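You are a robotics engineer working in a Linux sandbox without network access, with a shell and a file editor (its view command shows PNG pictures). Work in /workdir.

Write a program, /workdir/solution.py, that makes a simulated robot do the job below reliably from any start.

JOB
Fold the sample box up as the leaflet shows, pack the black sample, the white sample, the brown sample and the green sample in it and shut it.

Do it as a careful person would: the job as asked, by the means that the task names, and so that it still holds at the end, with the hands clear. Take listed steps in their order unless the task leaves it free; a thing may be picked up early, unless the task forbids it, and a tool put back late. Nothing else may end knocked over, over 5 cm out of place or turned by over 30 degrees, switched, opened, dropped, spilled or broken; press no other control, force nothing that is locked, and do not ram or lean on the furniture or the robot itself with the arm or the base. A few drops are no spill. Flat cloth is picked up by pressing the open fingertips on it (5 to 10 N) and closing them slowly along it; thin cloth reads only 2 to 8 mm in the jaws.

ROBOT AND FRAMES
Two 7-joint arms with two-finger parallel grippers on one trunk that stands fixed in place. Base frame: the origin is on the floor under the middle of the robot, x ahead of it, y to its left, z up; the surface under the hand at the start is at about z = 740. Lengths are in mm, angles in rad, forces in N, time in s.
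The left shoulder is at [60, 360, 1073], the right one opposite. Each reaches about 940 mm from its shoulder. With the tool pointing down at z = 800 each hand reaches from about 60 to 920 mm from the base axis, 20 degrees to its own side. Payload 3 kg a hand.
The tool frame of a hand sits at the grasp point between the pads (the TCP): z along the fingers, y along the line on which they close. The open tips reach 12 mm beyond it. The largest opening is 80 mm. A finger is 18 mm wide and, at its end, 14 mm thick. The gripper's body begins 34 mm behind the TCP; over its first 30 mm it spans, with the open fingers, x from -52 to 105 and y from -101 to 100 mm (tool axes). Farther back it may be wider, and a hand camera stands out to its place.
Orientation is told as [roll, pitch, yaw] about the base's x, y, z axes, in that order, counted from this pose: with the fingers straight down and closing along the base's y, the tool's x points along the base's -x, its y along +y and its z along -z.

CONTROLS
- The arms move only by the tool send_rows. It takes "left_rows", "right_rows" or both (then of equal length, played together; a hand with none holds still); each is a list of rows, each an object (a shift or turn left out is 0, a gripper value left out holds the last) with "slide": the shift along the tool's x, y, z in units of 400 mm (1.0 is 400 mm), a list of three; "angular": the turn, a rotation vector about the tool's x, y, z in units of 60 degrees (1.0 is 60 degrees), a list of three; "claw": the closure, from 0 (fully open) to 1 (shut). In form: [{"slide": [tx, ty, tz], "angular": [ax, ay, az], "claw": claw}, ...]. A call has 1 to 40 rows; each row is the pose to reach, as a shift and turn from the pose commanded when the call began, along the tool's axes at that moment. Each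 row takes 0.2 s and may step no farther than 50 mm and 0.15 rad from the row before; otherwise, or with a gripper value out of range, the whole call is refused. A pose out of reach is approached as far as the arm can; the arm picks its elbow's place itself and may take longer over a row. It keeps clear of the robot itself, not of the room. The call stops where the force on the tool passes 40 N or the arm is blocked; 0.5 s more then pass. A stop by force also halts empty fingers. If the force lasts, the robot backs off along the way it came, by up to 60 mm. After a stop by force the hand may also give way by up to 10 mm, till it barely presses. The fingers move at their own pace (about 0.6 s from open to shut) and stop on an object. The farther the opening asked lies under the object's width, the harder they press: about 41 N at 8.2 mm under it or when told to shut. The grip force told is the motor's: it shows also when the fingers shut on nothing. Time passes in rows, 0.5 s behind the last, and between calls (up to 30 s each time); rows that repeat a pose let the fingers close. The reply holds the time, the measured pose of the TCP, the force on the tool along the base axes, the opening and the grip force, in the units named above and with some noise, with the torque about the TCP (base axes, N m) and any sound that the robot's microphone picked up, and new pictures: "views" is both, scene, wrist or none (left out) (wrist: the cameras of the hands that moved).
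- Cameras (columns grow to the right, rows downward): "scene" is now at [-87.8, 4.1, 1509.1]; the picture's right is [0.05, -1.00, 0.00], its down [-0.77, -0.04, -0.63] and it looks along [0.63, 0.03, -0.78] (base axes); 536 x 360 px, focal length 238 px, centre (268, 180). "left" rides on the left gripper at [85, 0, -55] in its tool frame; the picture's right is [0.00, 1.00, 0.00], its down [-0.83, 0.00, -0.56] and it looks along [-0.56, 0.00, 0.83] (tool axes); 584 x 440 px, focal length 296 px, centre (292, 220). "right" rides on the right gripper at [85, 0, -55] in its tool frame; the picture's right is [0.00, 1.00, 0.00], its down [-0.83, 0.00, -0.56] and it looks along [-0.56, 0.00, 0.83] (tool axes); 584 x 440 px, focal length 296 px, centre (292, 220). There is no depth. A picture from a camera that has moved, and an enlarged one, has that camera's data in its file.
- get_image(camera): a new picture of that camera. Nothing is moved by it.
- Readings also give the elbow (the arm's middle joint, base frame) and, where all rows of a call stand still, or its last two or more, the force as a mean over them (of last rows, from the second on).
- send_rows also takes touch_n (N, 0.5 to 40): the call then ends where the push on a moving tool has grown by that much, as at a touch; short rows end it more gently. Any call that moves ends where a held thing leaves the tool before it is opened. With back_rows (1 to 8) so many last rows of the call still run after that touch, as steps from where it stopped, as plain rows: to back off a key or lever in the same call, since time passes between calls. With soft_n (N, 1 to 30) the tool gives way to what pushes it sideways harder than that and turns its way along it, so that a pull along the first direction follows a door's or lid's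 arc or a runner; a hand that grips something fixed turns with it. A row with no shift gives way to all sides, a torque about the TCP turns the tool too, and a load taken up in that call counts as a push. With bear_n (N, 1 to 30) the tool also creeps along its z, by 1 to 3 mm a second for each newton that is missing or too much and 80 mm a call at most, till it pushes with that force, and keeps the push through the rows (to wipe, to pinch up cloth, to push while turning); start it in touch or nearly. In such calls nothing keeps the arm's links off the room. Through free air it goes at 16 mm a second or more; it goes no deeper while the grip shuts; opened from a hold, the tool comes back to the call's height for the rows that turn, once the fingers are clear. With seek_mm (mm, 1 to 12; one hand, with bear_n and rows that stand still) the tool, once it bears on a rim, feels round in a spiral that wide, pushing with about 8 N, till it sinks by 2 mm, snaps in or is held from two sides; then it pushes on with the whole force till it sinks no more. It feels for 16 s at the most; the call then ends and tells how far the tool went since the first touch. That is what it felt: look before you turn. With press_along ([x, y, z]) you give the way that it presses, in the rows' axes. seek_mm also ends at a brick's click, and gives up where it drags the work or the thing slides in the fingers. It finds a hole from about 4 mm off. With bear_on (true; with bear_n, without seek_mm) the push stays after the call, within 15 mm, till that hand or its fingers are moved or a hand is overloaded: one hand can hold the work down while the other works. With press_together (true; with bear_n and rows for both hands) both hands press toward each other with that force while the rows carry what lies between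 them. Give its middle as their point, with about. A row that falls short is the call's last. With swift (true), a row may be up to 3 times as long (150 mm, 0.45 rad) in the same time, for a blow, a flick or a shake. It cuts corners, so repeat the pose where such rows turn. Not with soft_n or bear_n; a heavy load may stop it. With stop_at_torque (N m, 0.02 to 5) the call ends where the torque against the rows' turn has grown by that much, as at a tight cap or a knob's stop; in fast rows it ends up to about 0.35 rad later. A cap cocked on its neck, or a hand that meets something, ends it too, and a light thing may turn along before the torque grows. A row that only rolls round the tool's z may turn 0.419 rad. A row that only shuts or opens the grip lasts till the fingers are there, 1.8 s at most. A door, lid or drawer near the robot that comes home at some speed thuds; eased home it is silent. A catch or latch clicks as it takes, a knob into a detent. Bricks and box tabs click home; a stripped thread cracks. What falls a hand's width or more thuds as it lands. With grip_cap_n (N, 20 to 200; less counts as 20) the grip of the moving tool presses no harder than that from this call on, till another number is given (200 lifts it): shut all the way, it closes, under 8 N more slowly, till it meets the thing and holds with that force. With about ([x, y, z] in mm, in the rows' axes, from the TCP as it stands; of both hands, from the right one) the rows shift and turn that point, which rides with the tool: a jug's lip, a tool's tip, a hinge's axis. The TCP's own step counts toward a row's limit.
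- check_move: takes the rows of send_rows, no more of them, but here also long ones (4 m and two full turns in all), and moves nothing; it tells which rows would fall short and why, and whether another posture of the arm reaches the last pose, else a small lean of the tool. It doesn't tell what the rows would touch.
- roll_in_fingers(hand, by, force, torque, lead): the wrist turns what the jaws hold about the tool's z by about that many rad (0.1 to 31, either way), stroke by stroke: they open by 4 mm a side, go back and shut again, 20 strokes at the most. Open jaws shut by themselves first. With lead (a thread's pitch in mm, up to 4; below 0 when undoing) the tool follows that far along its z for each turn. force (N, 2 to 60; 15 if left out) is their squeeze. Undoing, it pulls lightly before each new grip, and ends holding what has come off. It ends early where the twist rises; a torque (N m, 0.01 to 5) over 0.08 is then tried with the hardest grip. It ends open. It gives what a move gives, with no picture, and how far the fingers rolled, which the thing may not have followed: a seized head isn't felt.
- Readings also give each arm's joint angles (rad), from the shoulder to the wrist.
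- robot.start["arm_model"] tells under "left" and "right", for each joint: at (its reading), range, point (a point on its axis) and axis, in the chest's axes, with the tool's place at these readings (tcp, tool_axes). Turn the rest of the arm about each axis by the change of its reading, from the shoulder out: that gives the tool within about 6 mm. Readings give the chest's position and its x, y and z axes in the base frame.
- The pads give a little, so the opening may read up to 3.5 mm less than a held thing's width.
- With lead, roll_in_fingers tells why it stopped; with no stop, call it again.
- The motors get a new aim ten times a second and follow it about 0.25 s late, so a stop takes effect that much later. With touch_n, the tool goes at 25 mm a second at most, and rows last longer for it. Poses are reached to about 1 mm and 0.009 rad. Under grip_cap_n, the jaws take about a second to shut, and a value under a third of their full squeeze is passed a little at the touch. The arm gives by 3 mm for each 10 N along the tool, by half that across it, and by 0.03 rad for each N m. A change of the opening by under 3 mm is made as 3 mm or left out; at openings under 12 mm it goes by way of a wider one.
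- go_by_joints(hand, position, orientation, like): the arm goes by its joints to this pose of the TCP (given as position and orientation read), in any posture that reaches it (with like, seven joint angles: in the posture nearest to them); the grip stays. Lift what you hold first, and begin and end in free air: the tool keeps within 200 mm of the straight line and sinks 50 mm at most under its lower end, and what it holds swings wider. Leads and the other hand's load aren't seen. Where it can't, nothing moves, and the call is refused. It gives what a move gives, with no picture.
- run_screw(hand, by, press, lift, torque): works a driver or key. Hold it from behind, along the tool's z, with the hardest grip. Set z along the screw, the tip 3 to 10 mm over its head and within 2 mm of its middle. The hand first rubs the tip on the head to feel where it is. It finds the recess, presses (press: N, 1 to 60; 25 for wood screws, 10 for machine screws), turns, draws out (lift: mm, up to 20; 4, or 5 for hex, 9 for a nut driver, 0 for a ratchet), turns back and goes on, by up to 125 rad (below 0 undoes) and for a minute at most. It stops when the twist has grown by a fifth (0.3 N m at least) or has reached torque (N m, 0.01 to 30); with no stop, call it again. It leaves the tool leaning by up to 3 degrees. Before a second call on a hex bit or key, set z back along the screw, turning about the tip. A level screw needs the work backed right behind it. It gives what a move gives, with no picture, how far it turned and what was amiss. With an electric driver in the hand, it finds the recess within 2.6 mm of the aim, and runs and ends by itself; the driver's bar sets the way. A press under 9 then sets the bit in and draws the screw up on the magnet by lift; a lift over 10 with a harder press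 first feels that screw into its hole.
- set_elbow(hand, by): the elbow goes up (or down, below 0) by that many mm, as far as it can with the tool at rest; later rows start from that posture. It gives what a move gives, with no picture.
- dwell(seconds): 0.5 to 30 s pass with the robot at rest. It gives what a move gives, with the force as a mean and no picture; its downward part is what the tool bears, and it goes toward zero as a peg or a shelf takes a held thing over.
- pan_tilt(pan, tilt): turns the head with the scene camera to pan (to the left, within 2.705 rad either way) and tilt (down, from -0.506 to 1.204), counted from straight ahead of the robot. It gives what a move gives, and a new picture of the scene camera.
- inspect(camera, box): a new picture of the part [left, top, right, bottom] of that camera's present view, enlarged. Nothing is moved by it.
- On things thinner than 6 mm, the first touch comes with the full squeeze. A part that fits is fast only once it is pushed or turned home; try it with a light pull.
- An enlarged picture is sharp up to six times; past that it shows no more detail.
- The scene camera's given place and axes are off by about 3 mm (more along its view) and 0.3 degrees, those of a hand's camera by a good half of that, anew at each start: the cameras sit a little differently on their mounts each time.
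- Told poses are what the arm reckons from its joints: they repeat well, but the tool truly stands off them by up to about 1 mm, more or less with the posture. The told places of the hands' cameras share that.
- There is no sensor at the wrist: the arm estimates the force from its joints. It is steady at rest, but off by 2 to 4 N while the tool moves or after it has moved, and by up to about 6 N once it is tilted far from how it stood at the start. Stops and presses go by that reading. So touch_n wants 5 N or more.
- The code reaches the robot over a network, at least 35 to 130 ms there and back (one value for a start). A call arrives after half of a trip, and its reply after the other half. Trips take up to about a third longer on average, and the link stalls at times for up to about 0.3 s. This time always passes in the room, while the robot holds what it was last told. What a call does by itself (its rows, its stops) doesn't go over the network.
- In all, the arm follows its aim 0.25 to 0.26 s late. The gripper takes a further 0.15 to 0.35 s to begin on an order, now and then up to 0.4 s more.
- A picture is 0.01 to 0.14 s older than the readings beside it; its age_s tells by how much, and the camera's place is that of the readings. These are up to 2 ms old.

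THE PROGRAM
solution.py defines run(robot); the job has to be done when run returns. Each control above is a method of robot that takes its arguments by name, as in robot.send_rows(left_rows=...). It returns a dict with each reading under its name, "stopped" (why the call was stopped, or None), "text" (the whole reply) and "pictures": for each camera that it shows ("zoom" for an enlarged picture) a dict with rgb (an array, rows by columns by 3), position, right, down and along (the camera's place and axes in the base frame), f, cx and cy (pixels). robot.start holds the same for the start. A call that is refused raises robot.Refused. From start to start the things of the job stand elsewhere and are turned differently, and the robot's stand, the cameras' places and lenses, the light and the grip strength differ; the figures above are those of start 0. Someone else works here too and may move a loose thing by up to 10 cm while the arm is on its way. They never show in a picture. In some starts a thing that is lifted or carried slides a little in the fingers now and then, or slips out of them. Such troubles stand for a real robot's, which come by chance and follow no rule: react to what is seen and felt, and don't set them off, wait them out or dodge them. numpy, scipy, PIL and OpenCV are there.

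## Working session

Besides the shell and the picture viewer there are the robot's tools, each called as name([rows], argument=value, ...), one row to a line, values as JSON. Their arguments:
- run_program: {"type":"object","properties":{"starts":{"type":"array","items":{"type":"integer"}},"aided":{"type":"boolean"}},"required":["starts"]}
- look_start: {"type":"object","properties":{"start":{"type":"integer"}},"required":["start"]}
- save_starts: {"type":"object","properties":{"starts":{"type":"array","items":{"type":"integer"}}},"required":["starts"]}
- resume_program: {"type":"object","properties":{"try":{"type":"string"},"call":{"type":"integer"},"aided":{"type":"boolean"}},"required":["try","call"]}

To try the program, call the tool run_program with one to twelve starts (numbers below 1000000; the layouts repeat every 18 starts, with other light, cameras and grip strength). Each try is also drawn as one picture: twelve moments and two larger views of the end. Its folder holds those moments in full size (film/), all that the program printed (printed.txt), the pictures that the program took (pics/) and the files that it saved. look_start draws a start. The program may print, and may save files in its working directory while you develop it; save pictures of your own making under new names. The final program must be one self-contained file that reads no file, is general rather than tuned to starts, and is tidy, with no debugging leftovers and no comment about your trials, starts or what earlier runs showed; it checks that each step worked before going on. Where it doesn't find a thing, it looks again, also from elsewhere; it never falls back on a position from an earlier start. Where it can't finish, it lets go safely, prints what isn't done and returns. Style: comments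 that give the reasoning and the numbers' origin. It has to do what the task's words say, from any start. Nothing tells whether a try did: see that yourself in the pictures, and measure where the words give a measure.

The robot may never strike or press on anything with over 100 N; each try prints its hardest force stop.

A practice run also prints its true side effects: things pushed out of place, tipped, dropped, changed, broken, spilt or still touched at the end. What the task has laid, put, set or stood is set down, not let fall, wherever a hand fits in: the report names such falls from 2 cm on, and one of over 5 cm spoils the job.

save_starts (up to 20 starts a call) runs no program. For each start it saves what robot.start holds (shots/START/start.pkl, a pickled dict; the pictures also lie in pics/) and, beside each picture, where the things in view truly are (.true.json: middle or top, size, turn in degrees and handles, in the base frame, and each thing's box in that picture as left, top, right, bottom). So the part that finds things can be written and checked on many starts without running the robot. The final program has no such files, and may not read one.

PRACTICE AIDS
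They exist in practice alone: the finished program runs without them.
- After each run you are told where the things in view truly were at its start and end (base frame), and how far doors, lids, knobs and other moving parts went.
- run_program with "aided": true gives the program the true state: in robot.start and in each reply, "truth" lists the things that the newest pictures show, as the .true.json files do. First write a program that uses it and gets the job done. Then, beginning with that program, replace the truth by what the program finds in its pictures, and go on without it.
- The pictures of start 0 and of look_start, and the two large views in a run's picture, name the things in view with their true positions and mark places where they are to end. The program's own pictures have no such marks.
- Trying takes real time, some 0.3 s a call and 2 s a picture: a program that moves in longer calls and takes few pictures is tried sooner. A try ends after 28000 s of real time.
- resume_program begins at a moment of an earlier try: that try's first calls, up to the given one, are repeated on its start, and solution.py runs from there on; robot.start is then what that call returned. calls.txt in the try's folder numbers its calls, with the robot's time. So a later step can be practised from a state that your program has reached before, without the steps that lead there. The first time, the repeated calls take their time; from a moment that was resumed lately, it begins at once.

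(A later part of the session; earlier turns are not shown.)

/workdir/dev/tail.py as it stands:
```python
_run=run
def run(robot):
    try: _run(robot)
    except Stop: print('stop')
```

```bash
cd /workdir/fin; cat f3_vision.py
```

```text
# --------------------------------------------------------------------------- seeing

class View:
    """A picture and its camera.  `error` is how the camera truly sits on its mount (a shift and
    a rotation vector in its own axes); what the spheres in `limbs` may hide is left out."""

    def __init__(self, picture, camera, error, limbs):
        self.camera, self.error = camera, error
        self.position = vec(*picture["position"])
        self.axes = np.column_stack([picture[key] for key in ("right", "down", "along")])
        self.focal, self.centre = picture["f"], vec(picture["cx"], picture["cy"])
        smooth = cv2.GaussianBlur(np.asarray(picture["rgb"], np.float32), (0, 0), 0.7)
        self.size = vec(smooth.shape[1], smooth.shape[0])
        self.blue = np.ascontiguousarray(smooth[..., 2])
        self.logs = np.log(smooth + 6)
        self.logs[self.hidden(limbs)] = np.nan
        # White card is far bluer than wood, in sun and in shade alike.
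        self.paleness = self.logs[..., 2] - self.logs[..., 0]

    def hidden(self, limbs):
        width, height = self.size.astype(int)
        pixels = grid(np.arange(2, height, 4), np.arange(2, width, 4))[:, ::-1]
        sight = np.column_stack([(pixels - self.centre) / self.focal, np.ones(len(pixels))])
        sight /= np.linalg.norm(sight, axis=1, keepdims=True)
        centres = (limbs[:, :3] - self.position) @ self.axes
        tangents = (centres ** 2).sum(1) - limbs[:, 3] ** 2
        apart = tangents > 25 ** 2          # not the spheres about the camera itself
        hit = (sight @ centres[apart].T > np.sqrt(tangents[apart])).any(1)
        hit = hit.reshape(-1, len(range(2, width, 4))).astype(np.uint8)
        mask = cv2.resize(hit, (width, height), interpolation=cv2.INTER_NEAREST) > 0
        mask[:3] = mask[-3:] = mask[:, :3] = mask[:, -3:] = True
        return mask

    def eye(self):
        return self.position + self.axes @ self.error[:3]

    def project(self, points):
        axes = self.axes @ Rotation.from_rotvec(self.error[3:], degrees=True).as_matrix()
        own = (points - self.eye().astype(points.dtype)) @ axes.astype(points.dtype)
        return self.centre + self.focal * own[..., :2] / np.maximum(own[..., 2:], 1)

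    def pixel_size(self, points):
        return np.maximum((points - self.position) @ self.axes[:, 2], 1) / self.focal

    def read(self, image, points):
        """An image's values at these points of the room; NaN where they are not in sight."""
        column, row = np.moveaxis(np.clip(self.project(points), 0, self.size - 1), -1, 0).astype(int)
        return image[row, column]

    def shows(self, points):
        return np.isfinite(self.read(self.paleness, points))


def best_place(score, places):
    scores = in_parts(score, places)
    return places[np.argmax(scores)], float(scores.max())


def places_around(place, reach, step, swing, turn):
    return place + grid(span(reach, step), span(reach, step), span(swing, turn))


def outline_score(view, image, points, outward, width):
    """Scores places from 0 to 1 by how much higher the image is inside an outline than outside.
    The pairs of points lie at mixed distances up to `width`, which gives the score a peak."""
    apart = outward * width * np.resize((1, 0.4, 0.7, 0.2), len(points))[:, None]

    def score(places):
        inside, outside = (view.read(image, placed(points + s * apart, places)) for s in (-1, 1))
        return np.nan_to_num(np.clip(inside - outside, -0.3, 0.3)).mean(1) / 0.3
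    return score


def find_outline(view, points, outward, places):
    """The best of the coarse places for a white outline, sharpened on finer grids."""
    few = slice(None, None, max(1, len(points) // 60))
    place, _ = best_place(outline_score(view, view.paleness, points[few], outward[few], 24), places)
    for width, reach, step, swing, turn in ((14, 30, 6, 8, 2), (8, 8, 2, 2, 0.5)):
        place, score = best_place(outline_score(view, view.paleness, points, outward, width),
                                  places_around(place, reach, step, swing, turn))
    return Frame(*place), score


def draw_box(view, box, angles):
    """Where the view should show white card (1), as against table or the brown cut edges (0),
    at twice the picture's size."""
    canvas = np.zeros(2 * view.size[::-1].astype(int), np.uint8)
    motions, eye, layers = hinge_motions(angles), box.to_own(view.eye()), []
    for name, panel in PANELS.items():
        axes, shift = motions[name]
        own_eye = (eye - shift) @ axes
        shapes = [([(*a, 0), (*b, 0), (*b, CARD), (*a, CARD)], not cut)
                  for owner, a, b, out, cut in BORDERS
                  if owner == name and (own_eye[:2] - a) @ out > 0]
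        if not 0 < own_eye[2] < CARD:
            shapes.append(([(*corner, CARD * (own_eye[2] > 0)) for corner in panel.outline], True))
        middle = axes @ vec(*np.mean(panel.outline, 0), CARD / 2) + shift
        # Lying panels first, then standing ones from far to near, then those that lie on top.
        order = (int(middle[2] > 5) + int(middle[2] > 38), -np.linalg.norm(middle - eye))
        layers.append((order, [(np.array(shape) @ axes.T + shift, white) for shape, white in shapes]))
    for _, shapes in sorted(layers, key=lambda layer: layer[0]):
        for corners, white in shapes:
            corners = box.to_base(corners)
            if view.pixel_size(corners).min() * view.focal > 15:
                pixels = np.clip(2 * view.project(corners) - 0.5, -2e4, 2e4)
                cv2.fillPoly(canvas, [np.round(16 * pixels).astype(np.int32)], int(white), shift=4)
    return canvas


def expected_edges(view, box, angles, width=1.0):
    """The marks at which the picture should turn from white card to something darker within
    `width` pixels: their numbers, pixels, and the way in the picture that leads off the white."""
    points, ways = folded_marks(angles)
    points, ways = box.to_base(points), ways @ box.axes.T
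    pixels = view.project(points)
    along = view.project(points + ways) - pixels
    length = np.linalg.norm(along, axis=1, keepdims=True)
    normals = along[:, ::-1] * (1, -1) / np.maximum(length, 1e-6)
    canvas = draw_box(view, box, angles)

    def white(where):
        column, row = np.clip(2 * where, 0, 2 * view.size - 1).astype(int).T
        return canvas[row, column].astype(int)

    fall = white(pixels - width * normals) - white(pixels + width * normals)
    good = (fall != 0) & view.shows(points) & (length[:, 0] * view.pixel_size(points) > 0.3)
    good &= np.isin(MARK_PANELS, [name for name in PANELS if angles[name] is not None])
    return np.flatnonzero(good), pixels[good], (normals * fall[:, None])[good], points[good]


def find_edges(view, pixels, normals, reach):
    """How far along each normal (up to `reach` pixels) the blue falls steeply, and by what share.
    Wood has about half the blue of card, a cut edge less; creases and soft shadows stay under
    a tenth."""
    steps = np.arange(-math.ceil(reach.max()) - 2, math.ceil(reach.max()) + 2.1, 0.5)
    where = (pixels[:, None] + normals[:, None] * steps[:, None] - 0.5).astype(np.float32)
    blue = cv2.remap(view.blue, where[..., 0], where[..., 1], cv2.INTER_LINEAR,
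                     borderMode=cv2.BORDER_REPLICATE)
    fall, steps = blue[:, :-4] - blue[:, 4:], steps[2:-2]
    share = (fall / (blue[:, :-4] + 10))[:, 1:-1]
    before, at, after = fall[:, :-2], fall[:, 1:-1], fall[:, 2:]
    offset = steps[1:-1] + 0.25 * (after - before) / np.maximum(2 * at - before - after, 1e-3)
    peak = (at >= before) & (at > after) & (np.abs(offset) <= reach[:, None])
    share = np.where(peak, share, 0)
    best = np.argmax(np.minimum(share, 0.25) * (1 - 0.5 * np.abs(offset) / reach[:, None]), 1)
    rows = np.arange(len(best))
    return offset[rows, best], share[rows, best]


def edge_votes(views, box, angles, panels=PANELS):
    """How many expected edge marks of these panels the pictures bear out, and of how many."""
    found = expected = 0
    for view in views:
        marks, pixels, normals, points = expected_edges(view, box, angles)
        own = np.isin(MARK_PANELS[marks], list(panels))
        if own.any():
            reach = np.maximum(2 / view.pixel_size(points[own]), 1.2)
            found += (find_edges(view, pixels[own], normals[own], reach)[1] > 0.12).sum()
            expected += own.sum()
    return found, expected


def fit_box(views, box, angles, loose=(), cameras=(), reaches=(10, 6, 4, 2.5, 2.5)):
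    """Pull the model's edges onto those in the pictures (Gauss-Newton).  The box's place and the
    angles of the `loose` panels may change, and the mounting errors of `cameras` do in place.
    Returns the place, the angles, and the share of the expected edges that was found."""
    errors = [next(view.error for view in views if view.camera == name) for name in cameras]
    start = np.concatenate([box.place, [angles[name] for name in loose], *errors])
    # What may be believed beforehand: the cameras' figures are those of the robot's data sheet.
    spread = np.concatenate([[50, 50, 20], [8] * len(loose)] + [
        [3, 3, 5, 0.3, 0.3, 0.3] if name == "scene" else [2, 2, 3, 0.2, 0.2, 0.2] for name in cameras])
    belief = np.concatenate([start[:3 + len(loose)], np.zeros(6 * len(cameras))])

    def unpack(values):
        for error, part in zip(errors, values[3 + len(loose):].reshape(-1, 6)):
            error[:] = part
        return Frame(*values[:3]), {**angles, **dict(zip(loose, values[3:]))}

    def misses(values, matches):
        frame, folds = unpack(values)
        points = frame.to_base(folded_marks(folds)[0])
        return np.concatenate([((view.project(points[marks]) - goals) * normals).sum(1) * size
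                               for view, marks, goals, normals, size in matches])

    values = start.copy()
    for reach in reaches:
        matches = []
        for view in views:
            marks, pixels, normals, points = expected_edges(view, *unpack(values))
            if len(marks):
                size = view.pixel_size(points)
                offset, share = find_edges(view, pixels, normals, np.maximum(reach / size, 1.5))
                seen = share > 0.12
                matches.append((view, marks[seen], (pixels + normals * offset[:, None])[seen],
                                normals[seen], size[seen]))
        if sum(len(match[1]) for match in matches) < 20:
            break
        miss = misses(values, matches)
        slopes = np.column_stack([(misses(values + nudge, matches) - miss) / 0.01
                                  for nudge in 0.01 * np.eye(len(values))])
        change = np.zeros(len(values))
        for _ in range(4):
            # Neighbouring marks err alike, so each counts as if it were good to 2 mm only.
            weights = 1 / (1 + ((miss + slopes @ change) / (reach / 3)) ** 2) / 2 ** 2
            change = np.linalg.solve(slopes.T * weights @ slopes + np.diag(spread ** -2.0),
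                                     (belief - values) / spread ** 2 - slopes.T * weights @ miss)
        values += change
    box, angles = unpack(values)
    found, expected = edge_votes(views, box, angles)
    return box, angles, found / max(expected, 40)


def scan_angle(views, box, angles, name, panels):
    """The angle of a panel at which the edges of these panels best explain the pictures."""
    candidates = np.arange(0, 126, 3.0)
    votes = [edge_votes(views, box, {**angles, name: angle}, panels) for angle in candidates]
    scores = np.array([found - 0.5 * expected for found, expected in votes])
    return float(candidates[np.argmax(np.convolve(scores, (1, 2, 1), "same"))])


def search_box(view, guess, angles, places):
    """Search these places for the outline that the box would show against the table at `guess`."""
    marks, pixels, normals, points = expected_edges(view, guess, angles,
                                                    12 / view.pixel_size(guess.origin))
    outward = np.cross(folded_marks(angles)[1][marks] @ guess.axes.T, UP)
    outward *= np.sign(((view.project(points + outward) - pixels) * normals).sum(1))[:, None]
    keep = (np.isin(marks, expected_edges(view, guess, angles)[0])
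            & (np.linalg.norm(outward, axis=1) > 0.7))
    return find_outline(view, guess.to_own(points[keep]), outward[keep] @ guess.axes, places)[0]


def find_leaflet(view, places):
    """The leaflet by the borders of its page and the ends of its foot."""
    width, depth, height = LEAFLET
    across, front = vec(width / 2, 0, 0), vec(0, -depth / 2, 0)
    up = vec(0, sin(LEAFLET_LEAN), cos(LEAFLET_LEAN))
    page, foot = up * height / up[2], vec(0, depth, 0)
    border = [(front + t * across, -up) for t in np.linspace(-0.99, 0.99, 60)]
    border += [(front + page + t * across, up) for t in np.linspace(-0.99, 0.99, 30)]
    border += [(front + t * way + s * across, vec(s, 0, 0))
               for way in (page, foot) for s in SIDES for t in np.linspace(0.02, 0.98, 25)]
    return find_outline(view, *(np.array(column) for column in zip(*border)), places)


def find_table_edge(view, inside):
    """The table's front edge as a frame whose x leads inward.  Coming from `inside`, it is the
    first line at which the brightness falls by a fifth: the top's front face is in shade."""
    depths, along = np.arange(inside, 100, -4.0), span(350, 10)
    falls = {}
    for yaw in span(8, 1):
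        light = view.read(view.logs[..., 0], Frame(0, 100, yaw).to_base(grid(depths, along, [0])))
        light = light.reshape(len(depths), -1)
        falls[yaw] = np.median(np.nan_to_num(light[:-3] - light[3:]), 1)
    edges = [(fall[i:i + 3].max(), depths[i + 3], yaw) for yaw, fall in falls.items()
             for i in np.flatnonzero(fall > 0.22)[:1]]
    if not edges:
        raise Trouble("the table's edge is not to be seen")
    _, depth, yaw = max(edge for edge in edges if edge[1] > max(other[1] for other in edges) - 20)
    return Frame(*Frame(0, 100, yaw).to_base((depth, 0, 0))[:2], yaw)


def colour_maps(view, wood):
    """How much each pixel looks like each sample, from 0 to 1.  Colours count relative to the
    table's wood, which takes out the light's and the camera's cast; each ramp lies between the
    sample's own value and that of the board, the wood or the card."""
    red, green, blue = np.moveaxis(view.logs - wood, -1, 0)

    def ramp(value, none, full):
        return np.clip((value - none) / (full - none), 0, 1)

    greenish = ramp(green - red, 0.2, 0.36)
    neutral = ramp(blue - green, 0.08, 0.2) * (1 - greenish)
    return {"black": neutral * ramp(green, -0.15, -0.55), "white": neutral * ramp(green, -0.7, -0.3),
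            "brown": ramp(red - blue, 0.06, 0.22) * ramp(green, 0, -0.3), "green": greenish}


def top_points(height):
    return grid(span(27, 13.5), span(14, 14), [height + SAMPLE[2]])


def find_board(view, maps, colours, places):
    """The board by the row of samples that lies on it."""
    slots = {colour: top_points(BOARD[2])[::2] + (0, (COLOURS.index(colour) - 1.5) * SAMPLE_PITCH, 0)
             for colour in colours}

    def score(candidates):
        return sum(np.nan_to_num(view.read(maps[colour], placed(points, candidates))).mean(1)
                   for colour, points in slots.items()) / len(slots)

    place, _ = best_place(score, places)
    place, best = best_place(score, places_around(place, 16, 4, 8, 2))
    return Frame(*place), best


def top_score(view, likeness, height, places):
    """From 0 to 1, how far a sample's top at these places has the colour, and is veined: points 7
    apart differ by a twentieth or more in brightness on stone, by a hundredth on card."""
    points = placed(grid(span(15, 7.5), span(28, 7), [height + SAMPLE[2]])[:, (1, 0, 2)], places)
    rough = np.nan_to_num(np.abs(np.diff(view.read(view.logs[..., 1], points), 2)))
    return (np.nan_to_num(view.read(likeness, points)).mean(1)
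            * np.minimum(np.median(rough, 1) / 0.1, 1))


def rim_score(view, height, width, places):
    """From 0 to 1, how far each edge of the top is a step in some colour, up or down.  One weak
    edge costs little, a missing one much: a shaded face may have almost the colour of the top."""
    steps = []
    for out in (vec(1, 0, 0), vec(-1, 0, 0), vec(0, 1, 0), vec(0, -1, 0)):
        rim = (out / 2 + np.linspace(-0.45, 0.45, 20)[:, None] * np.cross(UP, out) + UP) * SAMPLE
        apart = out * width * np.resize((1, 0.4, 0.7, 0.2), len(rim))[:, None]
        inside, outside = (view.read(view.logs, placed(rim + height * UP + s * apart, places))
                           for s in (-1, 1))
        steps.append(np.abs(np.nan_to_num(np.clip(inside - outside, -0.3, 0.3)).mean(1)).max(1) / 0.3)
    return np.mean(np.sqrt(steps), 0) ** 2


def find_sample(view, likeness, height, places):
    """The best of these places for a sample that lies flat at this height, sharpened on finer
    grids, and its score."""
    def score(width):
        return lambda part: top_score(view, likeness, height, part) * rim_score(view, height, width, part)

    coloured = in_parts(lambda part: top_score(view, likeness, height, part), places)
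    places = places[np.argsort(-coloured)[:3000]]
    found = []
    for place in places[np.argsort(-score(12)(places))[:4]]:
        for width, reach, step, swing, turn in ((7, 6, 2, 12, 4), (3.5, 2, 0.7, 3, 1)):
            place, best = best_place(score(width), places_around(place, reach, step, swing, turn))
        found.append((Frame(*place, height), best))
    return max(found, key=lambda one: one[1])
```

```bash
cd /workdir/fin; cat f4_plan.py f5_poses.py; cat tail.py mk.py off.py
```

```text
# --------------------------------------------------------------------------- room to work

# One way to do a step of the job.  `hands` holds the poses that each hand passes, in the box's
# frame; `rests` are points that need the table under them; `bends` are the panels that it moves;
# `yaws` are the turns of the box (at -90 its lid points away from the robot) between which the
# arms keep out of each other's way; `then` is a later step that must have room at the same place.
Step = namedtuple("Step", "name work hands rests bends yaws then",
                  defaults=((), (), (-120, -60), None))
ANY_YAW = (-400, 400)
FLOOR_CORNERS = [(u, v, 0) for u, v in PANELS["floor"].outline]
# With its lid lying open, the empty box balances about 50 behind the middle of its floor.
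FOOTING = [(u, v, 0) for u in (-70, 70) for v in (-25, 110)]
ENOUGH, AMPLE = 10.0, 25.0      # room that covers the errors of sight; room beyond which none cares
SLIP = 5.0                      # how far the box creeps while a crease is bent


def outside_by(over):
    """Distance from a body, given how far points lie outside each of its three pairs of faces."""
    return np.linalg.norm(np.maximum(over, 0), axis=-1) + np.minimum(over.max(-1), 0)


class Surroundings:
    """What stands about the box, and how much room that leaves at other places of the box.
    All methods take an array of places (x, y, yaw) and give the least margin, in mm, of each."""

    def __init__(self):
        self.edge = self.leaflet = self.board = None
        self.samples = {}
        self.awkward = []

    def strike_off(self, step, box):
        """The arms cannot do this step with the box there, so only if nothing else is left."""
        self.awkward.append((step.name, list(step.hands), box.place))

    def gap(self, spheres, places, bare_board=False):
        centres = placed(spheres, places)
        u, v, z = np.moveaxis(self.leaflet.to_own(centres), -1, 0)
        before_page = (-LEAFLET[1] / 2 - v) * cos(LEAFLET_LEAN) + z * sin(LEAFLET_LEAN)
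        gaps = outside_by(np.stack([np.abs(u) - LEAFLET[0] / 2, z - LEAFLET[2],
                                    np.maximum(before_page, v - LEAFLET[1] / 2)], -1))
        least = (gaps - spheres[:, 3]).min(1)
        low = spheres[:, 2] - spheres[:, 3] < BOARD[2] + SAMPLE[2] + AMPLE
        samples = [] if bare_board else [(one, SAMPLE) for one in self.samples.values()]
        for frame, size in [(self.board, BOARD)] + samples:
            if low.any():
                own = frame.to_own(centres[:, low])
                own[..., :2] = np.abs(own[..., :2])
                over = own - size * (0.5, 0.5, 1)
                over[..., 2] *= np.where(over[..., 2] > 0, 2, 1)    # heights are known better
                least = np.minimum(least, (outside_by(over) - spheres[low, 3]).min(1))
        return least

    def on_table(self, points, places):
        return self.edge.to_own(placed(points, places))[..., 0].min(1)

    def room_for_blank(self, angles, places):
        marks = folded_marks(angles)[0][MARKS[:, 2] > 0][::4]
        gap = self.gap(np.column_stack([marks, np.zeros(len(marks))]), places)
        # Panels may hang over the table's edge, but not as far as the robot's stand.
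        return np.min([gap, self.on_table(FOOTING, places),
                       placed(marks, places)[..., 0].min(1) - 170], 0)

    def room_for(self, step, places):
        turn = wrap(places[:, 2], -90)
        least = 2 * np.minimum(turn - step.yaws[0], step.yaws[1] - turn) + ENOUGH
        for name, hands, place in self.awkward:
            if (name, hands) == (step.name, list(step.hands)):
                apart = np.hypot(np.hypot(*(places - place).T[:2]), 3 * wrap(turn - place[2]))
                least = np.minimum(least, apart / 2 - SLIP)
        if step.rests:
            least = np.minimum(least, self.on_table(step.rests, places))
        for side, poses in step.hands.items():
            # By the arm's model the wrist, 210 behind the TCP, stays 280 to 795 from the shoulder;
            # it also keeps ahead of the trunk, and turns 160 either way from its middle.
            wrists = placed([pose.point - 210 * pose.axes[:, 2] for pose in poses], places)
            reach = np.linalg.norm(wrists - shoulder(side), axis=-1)
            yaw = wrap(hand_yaw(side, poses[0].axes) + places[:, 2], 70 * side)
            spheres = np.vstack([hand_spheres(pose) for pose in poses])
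            least = np.min([least, 780 - reach.max(1), reach.min(1) - 295, wrists[..., 0].min(1) - 185,
                            160 - np.abs(yaw - 70 * side),
                            self.gap(spheres, places, bare_board=step.name == "lid")], 0)
        return np.minimum(least, self.room_for(step.then, places)) if step.then else least

    def room_for_any(self, choices, places):
        return np.max([self.room_for(step, places) for step in choices], 0)

    def worth(self, steps, places):
        """100 for each step in a row that has room at a place, plus the least room among them."""
        room = np.minimum(self.room_for_any(steps[0], places), AMPLE)
        served = np.zeros(len(places))
        still = np.flatnonzero(room >= ENOUGH + SLIP)
        for choices in steps[1:]:
            if len(still):
                further = np.minimum(room[still], self.room_for_any(choices, places[still]))
                still, further = still[further >= ENOUGH + SLIP], further[further >= ENOUGH + SLIP]
                room[still] = further
                served[still] += 1
        return 100 * served + room

    def plan_slide(self, box, angles, steps, pinches):
        """The pinch, and the places through which it slides the box, that best serve the coming
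        steps: Dijkstra's search on a grid of places.  None if no better place can be reached."""
        start = vec(*box.place[:2], wrap(box.yaw, -90))
        limits = ((330, 700), (-100, 400), (-126, -54))
        ranges = [here + step * np.arange(min((low - here) // step, 0), max((high - here) // step, 0) + 1)
                  for here, step, (low, high) in zip(start, (10, 10, 6), limits)]
        places = grid(*ranges)
        first = np.argmin(np.linalg.norm(places - start, axis=1))
        blank = in_parts(lambda part: self.room_for_blank(angles, part), places)
        free = np.flatnonzero(blank >= min(blank[first], SLIP))
        places, blank, first = places[free], blank[free], np.searchsorted(free, first)
        worth = in_parts(lambda part: self.worth(steps, part), places) + np.minimum(blank - ENOUGH, 0)
        # Six degrees of turn count like 10 mm; neighbours are at most a cell's diagonal apart.
        cells = places / (10, 10, 6)
        a, b = cKDTree(cells).query_pairs(1.8, output_type="ndarray").T
        best, plan = worth[first] + 1, None
        for pinch in pinches:
            room = np.minimum(blank, in_parts(lambda part: self.room_for(pinch, part), places))
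            toll = 1 + (np.maximum(AMPLE - room, 0) / 10) ** 2
            usable = np.minimum(room[a], room[b]) >= min(room[first], SLIP)
            lengths = np.linalg.norm(cells[a] - cells[b], axis=1) * (toll[a] + toll[b]) / 2
            graph = csr_matrix((lengths[usable], (a[usable], b[usable])), (len(places),) * 2)
            far, before = dijkstra(graph, directed=False, indices=first, return_predecessors=True)
            gain = worth - 0.15 * far - 2 * np.maximum(far - 60, 0)
            if gain.max() > best:
                way = [np.argmax(gain)]
                while way[-1] != first:
                    way.append(before[way[-1]])
                way = np.pad(places[way[::-1]], ((1, 1), (0, 0)), "edge")
                best, plan = gain.max() + 5, (pinch, uniform_filter1d(way, 3, axis=0, mode="nearest"))
        return plan


# --------------------------------------------------------------------------- poses on the box

# A fingertip is 14 thick and 18 wide and ends 12 beyond the TCP.
TIP, FINGER, HALF_WIDTH = 12.0, 14.0, 9.0
HOVER = 90.0        # a TCP at this height passes well over the walls (44) and the samples (32)


def raised(pose, height=HOVER):
    return pose._replace(point=vec(*pose.point[:2], max(pose.point[2], height)))


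def pin_pose(u, v, camera_side):
    """Shut fingertips just above the card, to hold it down with their flat ends."""
    return Pose(vec(u, v, TIP + 8), tool_axes(camera_side), 0)


class Rim:
    """Poses of a hand that works at the free edge of a panel of this length.  They are given by
    the fingertip's lower corner on the hinge's side: how far out from the hinge, and how high."""

    def __init__(self, hinge, out, length, camera_side, gap=0):
        self.hinge, self.out, self.length = vec(*hinge, 0), vec(*out, 0), length
        self.axes, self.gap = tool_axes(camera_side), gap

    def at(self, reach, height):
        return Pose(self.hinge + self.out * (reach + FINGER + self.gap / 2) + UP * (height + TIP),
                    self.axes, self.gap)

    def of(self, point):
        offset = point - self.hinge
        return offset @ self.out - FINGER - self.gap / 2, offset[2] - TIP

    def on_back(self, angle):
        """The corner on the panel's outer face, 9 from its edge, with the panel at this angle."""
        return self.at(*((self.length - 9) * ray(angle) + CARD / 2 * (ray(angle - 90) + (0, 1))))

    def extremes(self):
        return [self.at(self.length + 9, 1), self.at(self.length - 20, 1), self.on_back(150)]


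def ear_pose(side, end, angle):
    """The finger behind an ear of a standing side (end 1: at the back), bent to this angle.  Past
    a quarter turn the finger's other corner takes over, nearer the hinge."""
    radius, corner = np.interp(angle, (70, 110), (42, 28)), np.interp(angle, (70, 110), (1, -1))
    u, v = vec(102.5, 78) + radius * ray(angle + 90) + CARD / 2 * ray(angle) + (HALF_WIDTH * corner, FINGER)
    return Pose(vec(side * u, end * v, 38), tool_axes((side, 0, 0)), 0)


def wall_pose(rim, where, lean, offset, gap):
    """The open hand at the front wall, leaning toward the robot.  The point of the fingertips'
    plane that lies `offset` behind their middle is at `where` (out from the hinge, up)."""
    fingers, outward = -ray(90 - lean), ray(-lean)
    reach, height = vec(*where) - TIP * fingers + offset * outward
    return Pose(rim.hinge + reach * rim.out + height * UP,
                tool_axes(rim.axes[:, 0], fingers[0] * rim.out + fingers[1] * UP), gap)


def wall_end(wall, rest, along):
    """A point on the inner wall's outer face, with the front wall at the angle `wall` and the two
    creases of the wall's top bent by `rest` together; the first of them takes 5/6 of that."""
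    return (vec(0, CARD / 2) + 43 * ray(wall) + 7 * ray(wall + rest * 5 / 6)
            + along * ray(wall + rest) + CARD / 2 * ray(wall + rest - 90))


def lid_point(wall, lid, along, inward):
    """(v, z) of a point of the lid, with the back wall and the lid at these angles."""
    return (vec(81.5, CARD / 2) + 42.5 * ray(wall)
            + along * ray(wall + lid) + inward * ray(wall + lid + 90))


def wing_pose(side, wall, lid, u):
    """One corner of a fingertip on a wing, half way up it.  The hand leans outward more and more,
    so that at the end it keeps off the side wall's edge."""
    lean = np.interp(wall + lid, (0, 90), (8, 25))
    axes = turned(UP, 12 * side) @ tool_axes((side, 0, 0), (-side * sin(lean), 0, -cos(lean)))
    corner = vec(-HALF_WIDTH, -side * FINGER, TIP)
    return Pose(vec(side * u, *lid_point(wall, lid, 118, 19)) - axes @ corner, axes, 0)


def aside_pose(side):
    """Clear of the half shut lid; the right hand also makes room for the left."""
    return wing_pose(side, 87, 60, 125)._replace(point=vec(side * 180 + 40, 0, 170))


def lid_top_pose(lid):
    """The left fingertip on the nearly shut lid, close to the flap."""
    v, z = lid_point(90, lid, 135, -CARD / 2)
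    return Pose(vec(-55, v + FINGER, z + TIP), tool_axes((-1, 0, 0)), 0)


def flap_push_pose(v, z):
    """The right fingertip in front of the flap, leaning back to keep the hand off the lid."""
    axes = tool_axes((1, 0, 0), (0, sin(25), -cos(25)))
    return Pose(vec(65, v, z) - TIP * axes[:, 2] - FINGER * vec(0, cos(25), sin(25)), axes, 0)


# Two rows of two, with room for a finger before the front row and between the rows.  Each sample
# is held a little off its middle, so that in the back row the far finger passes between the ears.
SLOTS = dict(zip(COLOURS, ((-41, -20), (41, -20), (-41, 48), (41, 48))))
OFF_MIDDLE = 5.0
GRIP_HEIGHT = 14.5      # of the TCP over a sample's foot: the tips stay 2.5 above what it lies on
CARRY = 44 + 12 + GRIP_HEIGHT       # a sample travels low, 12 over the walls


def grip_pose(colour, sample, gap):
    """The hand across a sample, in the base frame."""
    axes = pointing_down(wrap(sample.yaw, 90, 180))
    aside = OFF_MIDDLE * np.sign(SLOTS[colour][0]) * axes[:, 0]
    return Pose(sample.origin + GRIP_HEIGHT * UP - aside, axes, gap)


def slot_pose(colour, height):
    u, v = SLOTS[colour]
    return Pose(vec(u - OFF_MIDDLE * np.sign(u), v, height), tool_axes((1, 0, 0)))


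# ======================================================= development harness
import pickle, base64, time, traceback, json
LOG=open('log.txt','w',buffering=1)
JL=open('joints.txt','w',buffering=1)
def f0(a,n=0): return '('+','.join(f'{float(x):.{n}f}' for x in np.ravel(a))+')'
def L(*a): print(*a,file=LOG)
class Proxy:
    def __init__(s,r,n0=0):
        s.r=r; s.start=r.start; s.Refused=r.Refused; s.n=n0; s.truth={}; s.job=None; s.t=0; s.np=0; s.samples=[]; s.head=None
    def __getattr__(s,name):
        def call(**k):
            try: rep=getattr(s.r,name)(**k)
            except s.r.Refused as e:
                L('  REFUSED',name,str(e)[:300]); raise
            if name=='check_move': s.n+=1; return rep
            s.n+=1; s.t=rep.get('t',s.t)
            s.np+=len(rep.get('pictures') or {})
            T=rep.get('truth'); T=T.get('things') if isinstance(T,dict) else T
            if T and name in('inspect','get_image','pan_tilt'):
                for t in T:
                    if t['name']!='sample': s.truth[t['name']]=t
                s.samples=[t for t in T if t['name']=='sample']
            if name in('send_rows','dwell','go_by_joints','set_elbow'):
                JL.write('%d %s %s\n'%(s.n,f0(rep['left_joint angles'],3),f0(rep['right_joint angles'],3)))
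                o={a:b for a,b in k.items() if not a.endswith('_rows') and a not in('like','position','orientation')}
                hs=[h for h in('left','right') if h+'_rows' in k or name!='send_rows']; ph=[NAME[q] for q in (s.job.arms.pressing if s.job else ()) if NAME[q] not in hs]
                B=s.job.eyes.box if s.job else None
                d=' '.join('%s%s F%s w%.1f'%(h[0].upper(),f0(B.to_own(rep[h+'_position']) if B else rep[h+'_position'],1),f0(np.array(rep[h+'_ft_force'])@B.axes if B else rep[h+'_ft_force']),rep[h+'_gripper_width']) for h in hs)
                d+=''.join(' pin%.0f'%rep[h+'_ft_force'][2] for h in ph)
                n=len(k.get('left_rows') or k.get('right_rows') or [])
                extra=[l for l in rep['text'].splitlines() if l.startswith('heard') or 'reach' in l or 'short' in l]
                L('  #%d %.0f'%(s.n,s.t),name[:5],n or '',o or '',d,('STOP '+rep['stopped'][:110]) if rep['stopped'] else '',' '.join(extra)[:200])
            return rep
        return call
TN={n:'sample box '+n.replace('wing','lid wing').replace('flap','lid flap') for n in PANELS}
def short(n): return ''.join(w[0] for w in n.split()) if ' ' in n else n
def instrument(job,P):
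    E=job.eyes; look=E.look; g=globals(); fit=g['fit_box']; last={}
    def fit2(*a,**k):
        r=fit(*a,**k); last.setdefault('s',[]).append(r[2]); return r
    g['fit_box']=fit2
    def cmp():
        t=P.truth.get('sample box'); s=''
        if t: s='err '+f0(np.r_[E.box.place[:2]-t['centre'][:2],wrap(E.box.yaw-t['yaw'])],1)
        A=[]
        for n in PANELS:
            tr=P.truth.get(TN[n],{}).get('now')
            a=E.angles[n] if E.angles[n] is not None else np.nan
            if not abs(a)<=3 or (tr and abs(tr)>3): A.append('%s %.0f'%(short(n),a)+('/%.0f'%tr if tr is not None else ''))
        return f0(E.box.place,1)+' '+s+' '+', '.join(A)
    def look2(*a,**k):
        last['s']=[]; t=time.process_time()
        try: return look(*a,**k)
        finally: L(' LOOK #%d p%d'%(P.n,P.np),'share',f0(last['s'][1::2],2),cmp(),'cpu %.1f'%(time.process_time()-t))
    E.look=look2
    la=E.look_around
    def la2(c):
        t=time.process_time(); la(c); A=E.around; lf=P.truth.get('box leaflet')
        d=[min((np.hypot(*(v.place[:2]-q['centre'][:2])) for q in getattr(P,'samples',[])),default=-1) for v in A.samples.values()]
        L(' AROUND p%d leaflet'%P.np,f0(A.leaflet.place),f0(np.r_[lf['centre'][:2],lf['yaw']]) if lf else '','board',f0(A.board.place),'edge',f0(A.edge.place),'samples',' '.join(k[:2]+f0(v.place) for k,v in A.samples.items()),f0(d),'cpu %.1f'%(time.process_time()-t))
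    E.look_around=la2
    cal=job.calibrate
    def cal2():
        last['s']=[]; r=cal(); L(' CALIB',r,f0(last['s'][-1:],2),cmp(),{k:f0(v,2) for k,v in E.errors.items()}); return r
    job.calibrate=cal2
    mr=job.make_room
    def mr2():
        save(job,P); st=mr(); L('STEP #%d t=%.0f'%(P.n,P.t),st.name,[NAME[h] for h in st.hands],'room %.0f'%job.room_at(st,E.box),'elbows',f0(job.arms.reading(LEFT,'elbow')),f0(job.arms.reading(RIGHT,'elbow')))
        if st.name==UNTIL: raise SystemExit
        return st
    job.make_room=mr2
    so=E.around.strike_off
    def so2(st,b): L('STRIKE #%d'%P.n,st.name,[NAME[h] for h in st.hands],f0(b.place)); so(st,b)
    E.around.strike_off=so2
    dr=job.drag
    def dr2(hand,grip,way):
        L('DRAG #%d'%P.n,NAME[hand],f0(grip.point),f0(way[0]),'->',f0(way[-1])); dr(hand,grip,way)
    job.drag=dr2
    lp=E.lid_print; pat={}
    def lp2(v,lid):
        r=lp(v,lid)
        if 'v' not in pat or (lid==90 and pat.get('last')==61): pat.update(v=r,s={})
        else:
            pat['s'][lid]=np.vdot(pat['v'],r)/(np.vdot(pat['v'],pat['v'])+1e-9)
            if lid==61: L('LID',{k:round(float(x),2) for k,x in sorted(pat['s'].items(),key=lambda q:-q[1])[:4]},'seen %.2f'%(pat['v']!=0).mean())
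        pat['last']=lid
        return r
    E.lid_print=lp2
    pr=print
    def print2(*a,**k):
        if 'file' not in k: pr('PRINT #%d'%P.n,*a,file=LOG)
        pr(*a,**k)
    g['print']=print2
def fr(f): return None if f is None else (*f.place,f.origin[2]-TABLE)
def save(job,P):
    E=job.eyes; A=E.around
    d=dict(box=fr(E.box),angles=E.angles,errors={k:list(v) for k,v in E.errors.items()},wood=list(E.wood),edge=fr(A.edge),leaflet=fr(A.leaflet),board=fr(A.board),samples={k:fr(v) for k,v in A.samples.items()},finished=sorted(job.finished),elbows={k:list(v) for k,v in job.elbows.items()},head=P.head,n=P.n)
    json.dump(d,open('state_%d.json'%P.n,'w'),default=float)
def restore(job,d):
    E=job.eyes; A=E.around
    E.box=Frame(*d['box']); E.angles=d['angles']; E.wood=np.array(d['wood']); job.finished=set(d['finished'])
    for k,v in d['errors'].items(): E.errors[k][:]=v
    A.edge,A.leaflet,A.board=(Frame(*d[k]) for k in('edge','leaflet','board')); A.samples={k:Frame(*v) for k,v in d['samples'].items()}
    job.elbows={int(k):np.array(v) for k,v in d['elbows'].items()}
    E.turn_head(*d['head'])
def run(robot):
    P=Proxy(robot,STATE['n'] if STATE else 0); job=Job(P); P.job=job; instrument(job,P); t0=time.time()
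    th=job.eyes.turn_head
    def th2(*a): P.head=a; th(*a)
    job.eyes.turn_head=th2
    try:
        if STATE: restore(job,STATE)
        else: job.get_ready()
        CUSTOM(job,P)
    except SystemExit: pass
    except Trouble as e:
        L('PRINT stopped',e); job.let_go(); job.park()
    except Exception:
        L(traceback.format_exc()); print(traceback.format_exc()[-400:])
    L('END #%d t=%.0f real=%.0f'%(P.n,P.t,time.time()-t0),sorted(job.finished))
def CUSTOM(job,P): job.do()
#!/usr/bin/env python3
# mk.py [final] [until=name] [state=path] [extra=file]
import sys,os,json
o=dict(a.split('=',1) if '=' in a else (a,1) for a in sys.argv[1:])
src=''.join(open('/workdir/fin/'+f).read() for f in sorted(os.listdir('/workdir/fin')) if f[0]=='f' and f[1].isdigit() and f.endswith('.py'))
if 'final' not in o:
    src+=open('/workdir/fin/tail.py').read()+'UNTIL=%r\nSTATE=%r\n'%(o.get('until'),json.load(open(o['state'])) if 'state' in o else None)
    if 'extra' in o: src+=open(o['extra']).read()
compile(src,'s','exec'); open('/workdir/solution.py','w').write(src); print(len(src.splitlines()),'lines')
import json,glob,time,sys,os
src=''.join(open('/workdir/fin/'+f).read() for f in sorted(os.listdir('/workdir/fin')) if f[0]=='f' and f[1].isdigit() and f.endswith('.py'))
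exec(compile(src,'sol','exec'))
np.set_printoptions(precision=1,suppress=True,linewidth=170)
def load(f):
    p=json.load(open(f.replace('.png','.json'))); p['rgb']=cv2.imread(f)[...,::-1].copy(); return p
def overlay(view,box,angles,sc=2):
    im=np.clip(np.nan_to_num(np.exp(view.logs)-6,nan=40),0,255).astype(np.uint8)[...,::-1]
    im=cv2.resize(im,None,fx=sc,fy=sc,interpolation=cv2.INTER_CUBIC)
    m,px,n,P=expected_edges(view,box,angles)
    if len(m):
        o,s=find_edges(view,px,n,np.maximum(2/view.pixel_size(P),1.2))
        for q,k in zip(px,s): cv2.circle(im,tuple(np.round((q*sc-.5)*16).astype(int).tolist()),20,(0,255,0) if k>.12 else (0,0,255),-1,cv2.LINE_AA,4)
    return im
def tile(I,cols,f='/workdir/pics/a.png',sc=1):
    H=max(i.shape[0] for i in I); W=max(i.shape[1] for i in I); J=[]
    for i in I:
        c=np.zeros((H,W,3),np.uint8); c[:i.shape[0],:i.shape[1]]=i; J.append(c)
    while len(J)%cols: J.append(J[0]*0)
    g=np.vstack([np.hstack(J[i:i+cols]) for i in range(0,len(J),cols)])
    cv2.imwrite(f,cv2.resize(g,None,fx=sc,fy=sc,interpolation=cv2.INTER_AREA))

def parked():
    class A:
        def pose(s,side): return Pose(vec(420,-520*side,930),pointing_down(60*side))
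        def opening(s,side): return 0
        def reading(s,side,w): return vec(-5,-542*side,1336)
    return limb_spheres(A())
def state(run,n=None):
    fs=sorted(glob.glob(f'{run}/state_*.json'),key=lambda f:int(f.split('_')[-1][:-5]))
    if n is not None: fs=[f for f in fs if int(f.split('_')[-1][:-5])<=n] or fs[:1]
    return json.load(open(fs[-1]))
def pics(run): return [f for f in sorted(glob.glob(f'{run}/pics/*.png')) if not os.path.basename(f).startswith('000')]
def view(run,i,d=None,limbs=None):
    """i counts from 1, as in the log"""
    d=d or state(run); f=pics(run)[i-1]; c=os.path.basename(f)[4:-4].replace('zoom','scene')
    return View(load(f),c,np.array(d['errors'][c]),parked()[:0] if limbs is None else limbs)
def rgb(v): return np.clip(np.nan_to_num(np.exp(v.logs)-6,nan=40),0,255).astype(np.uint8)[...,::-1].copy()
```

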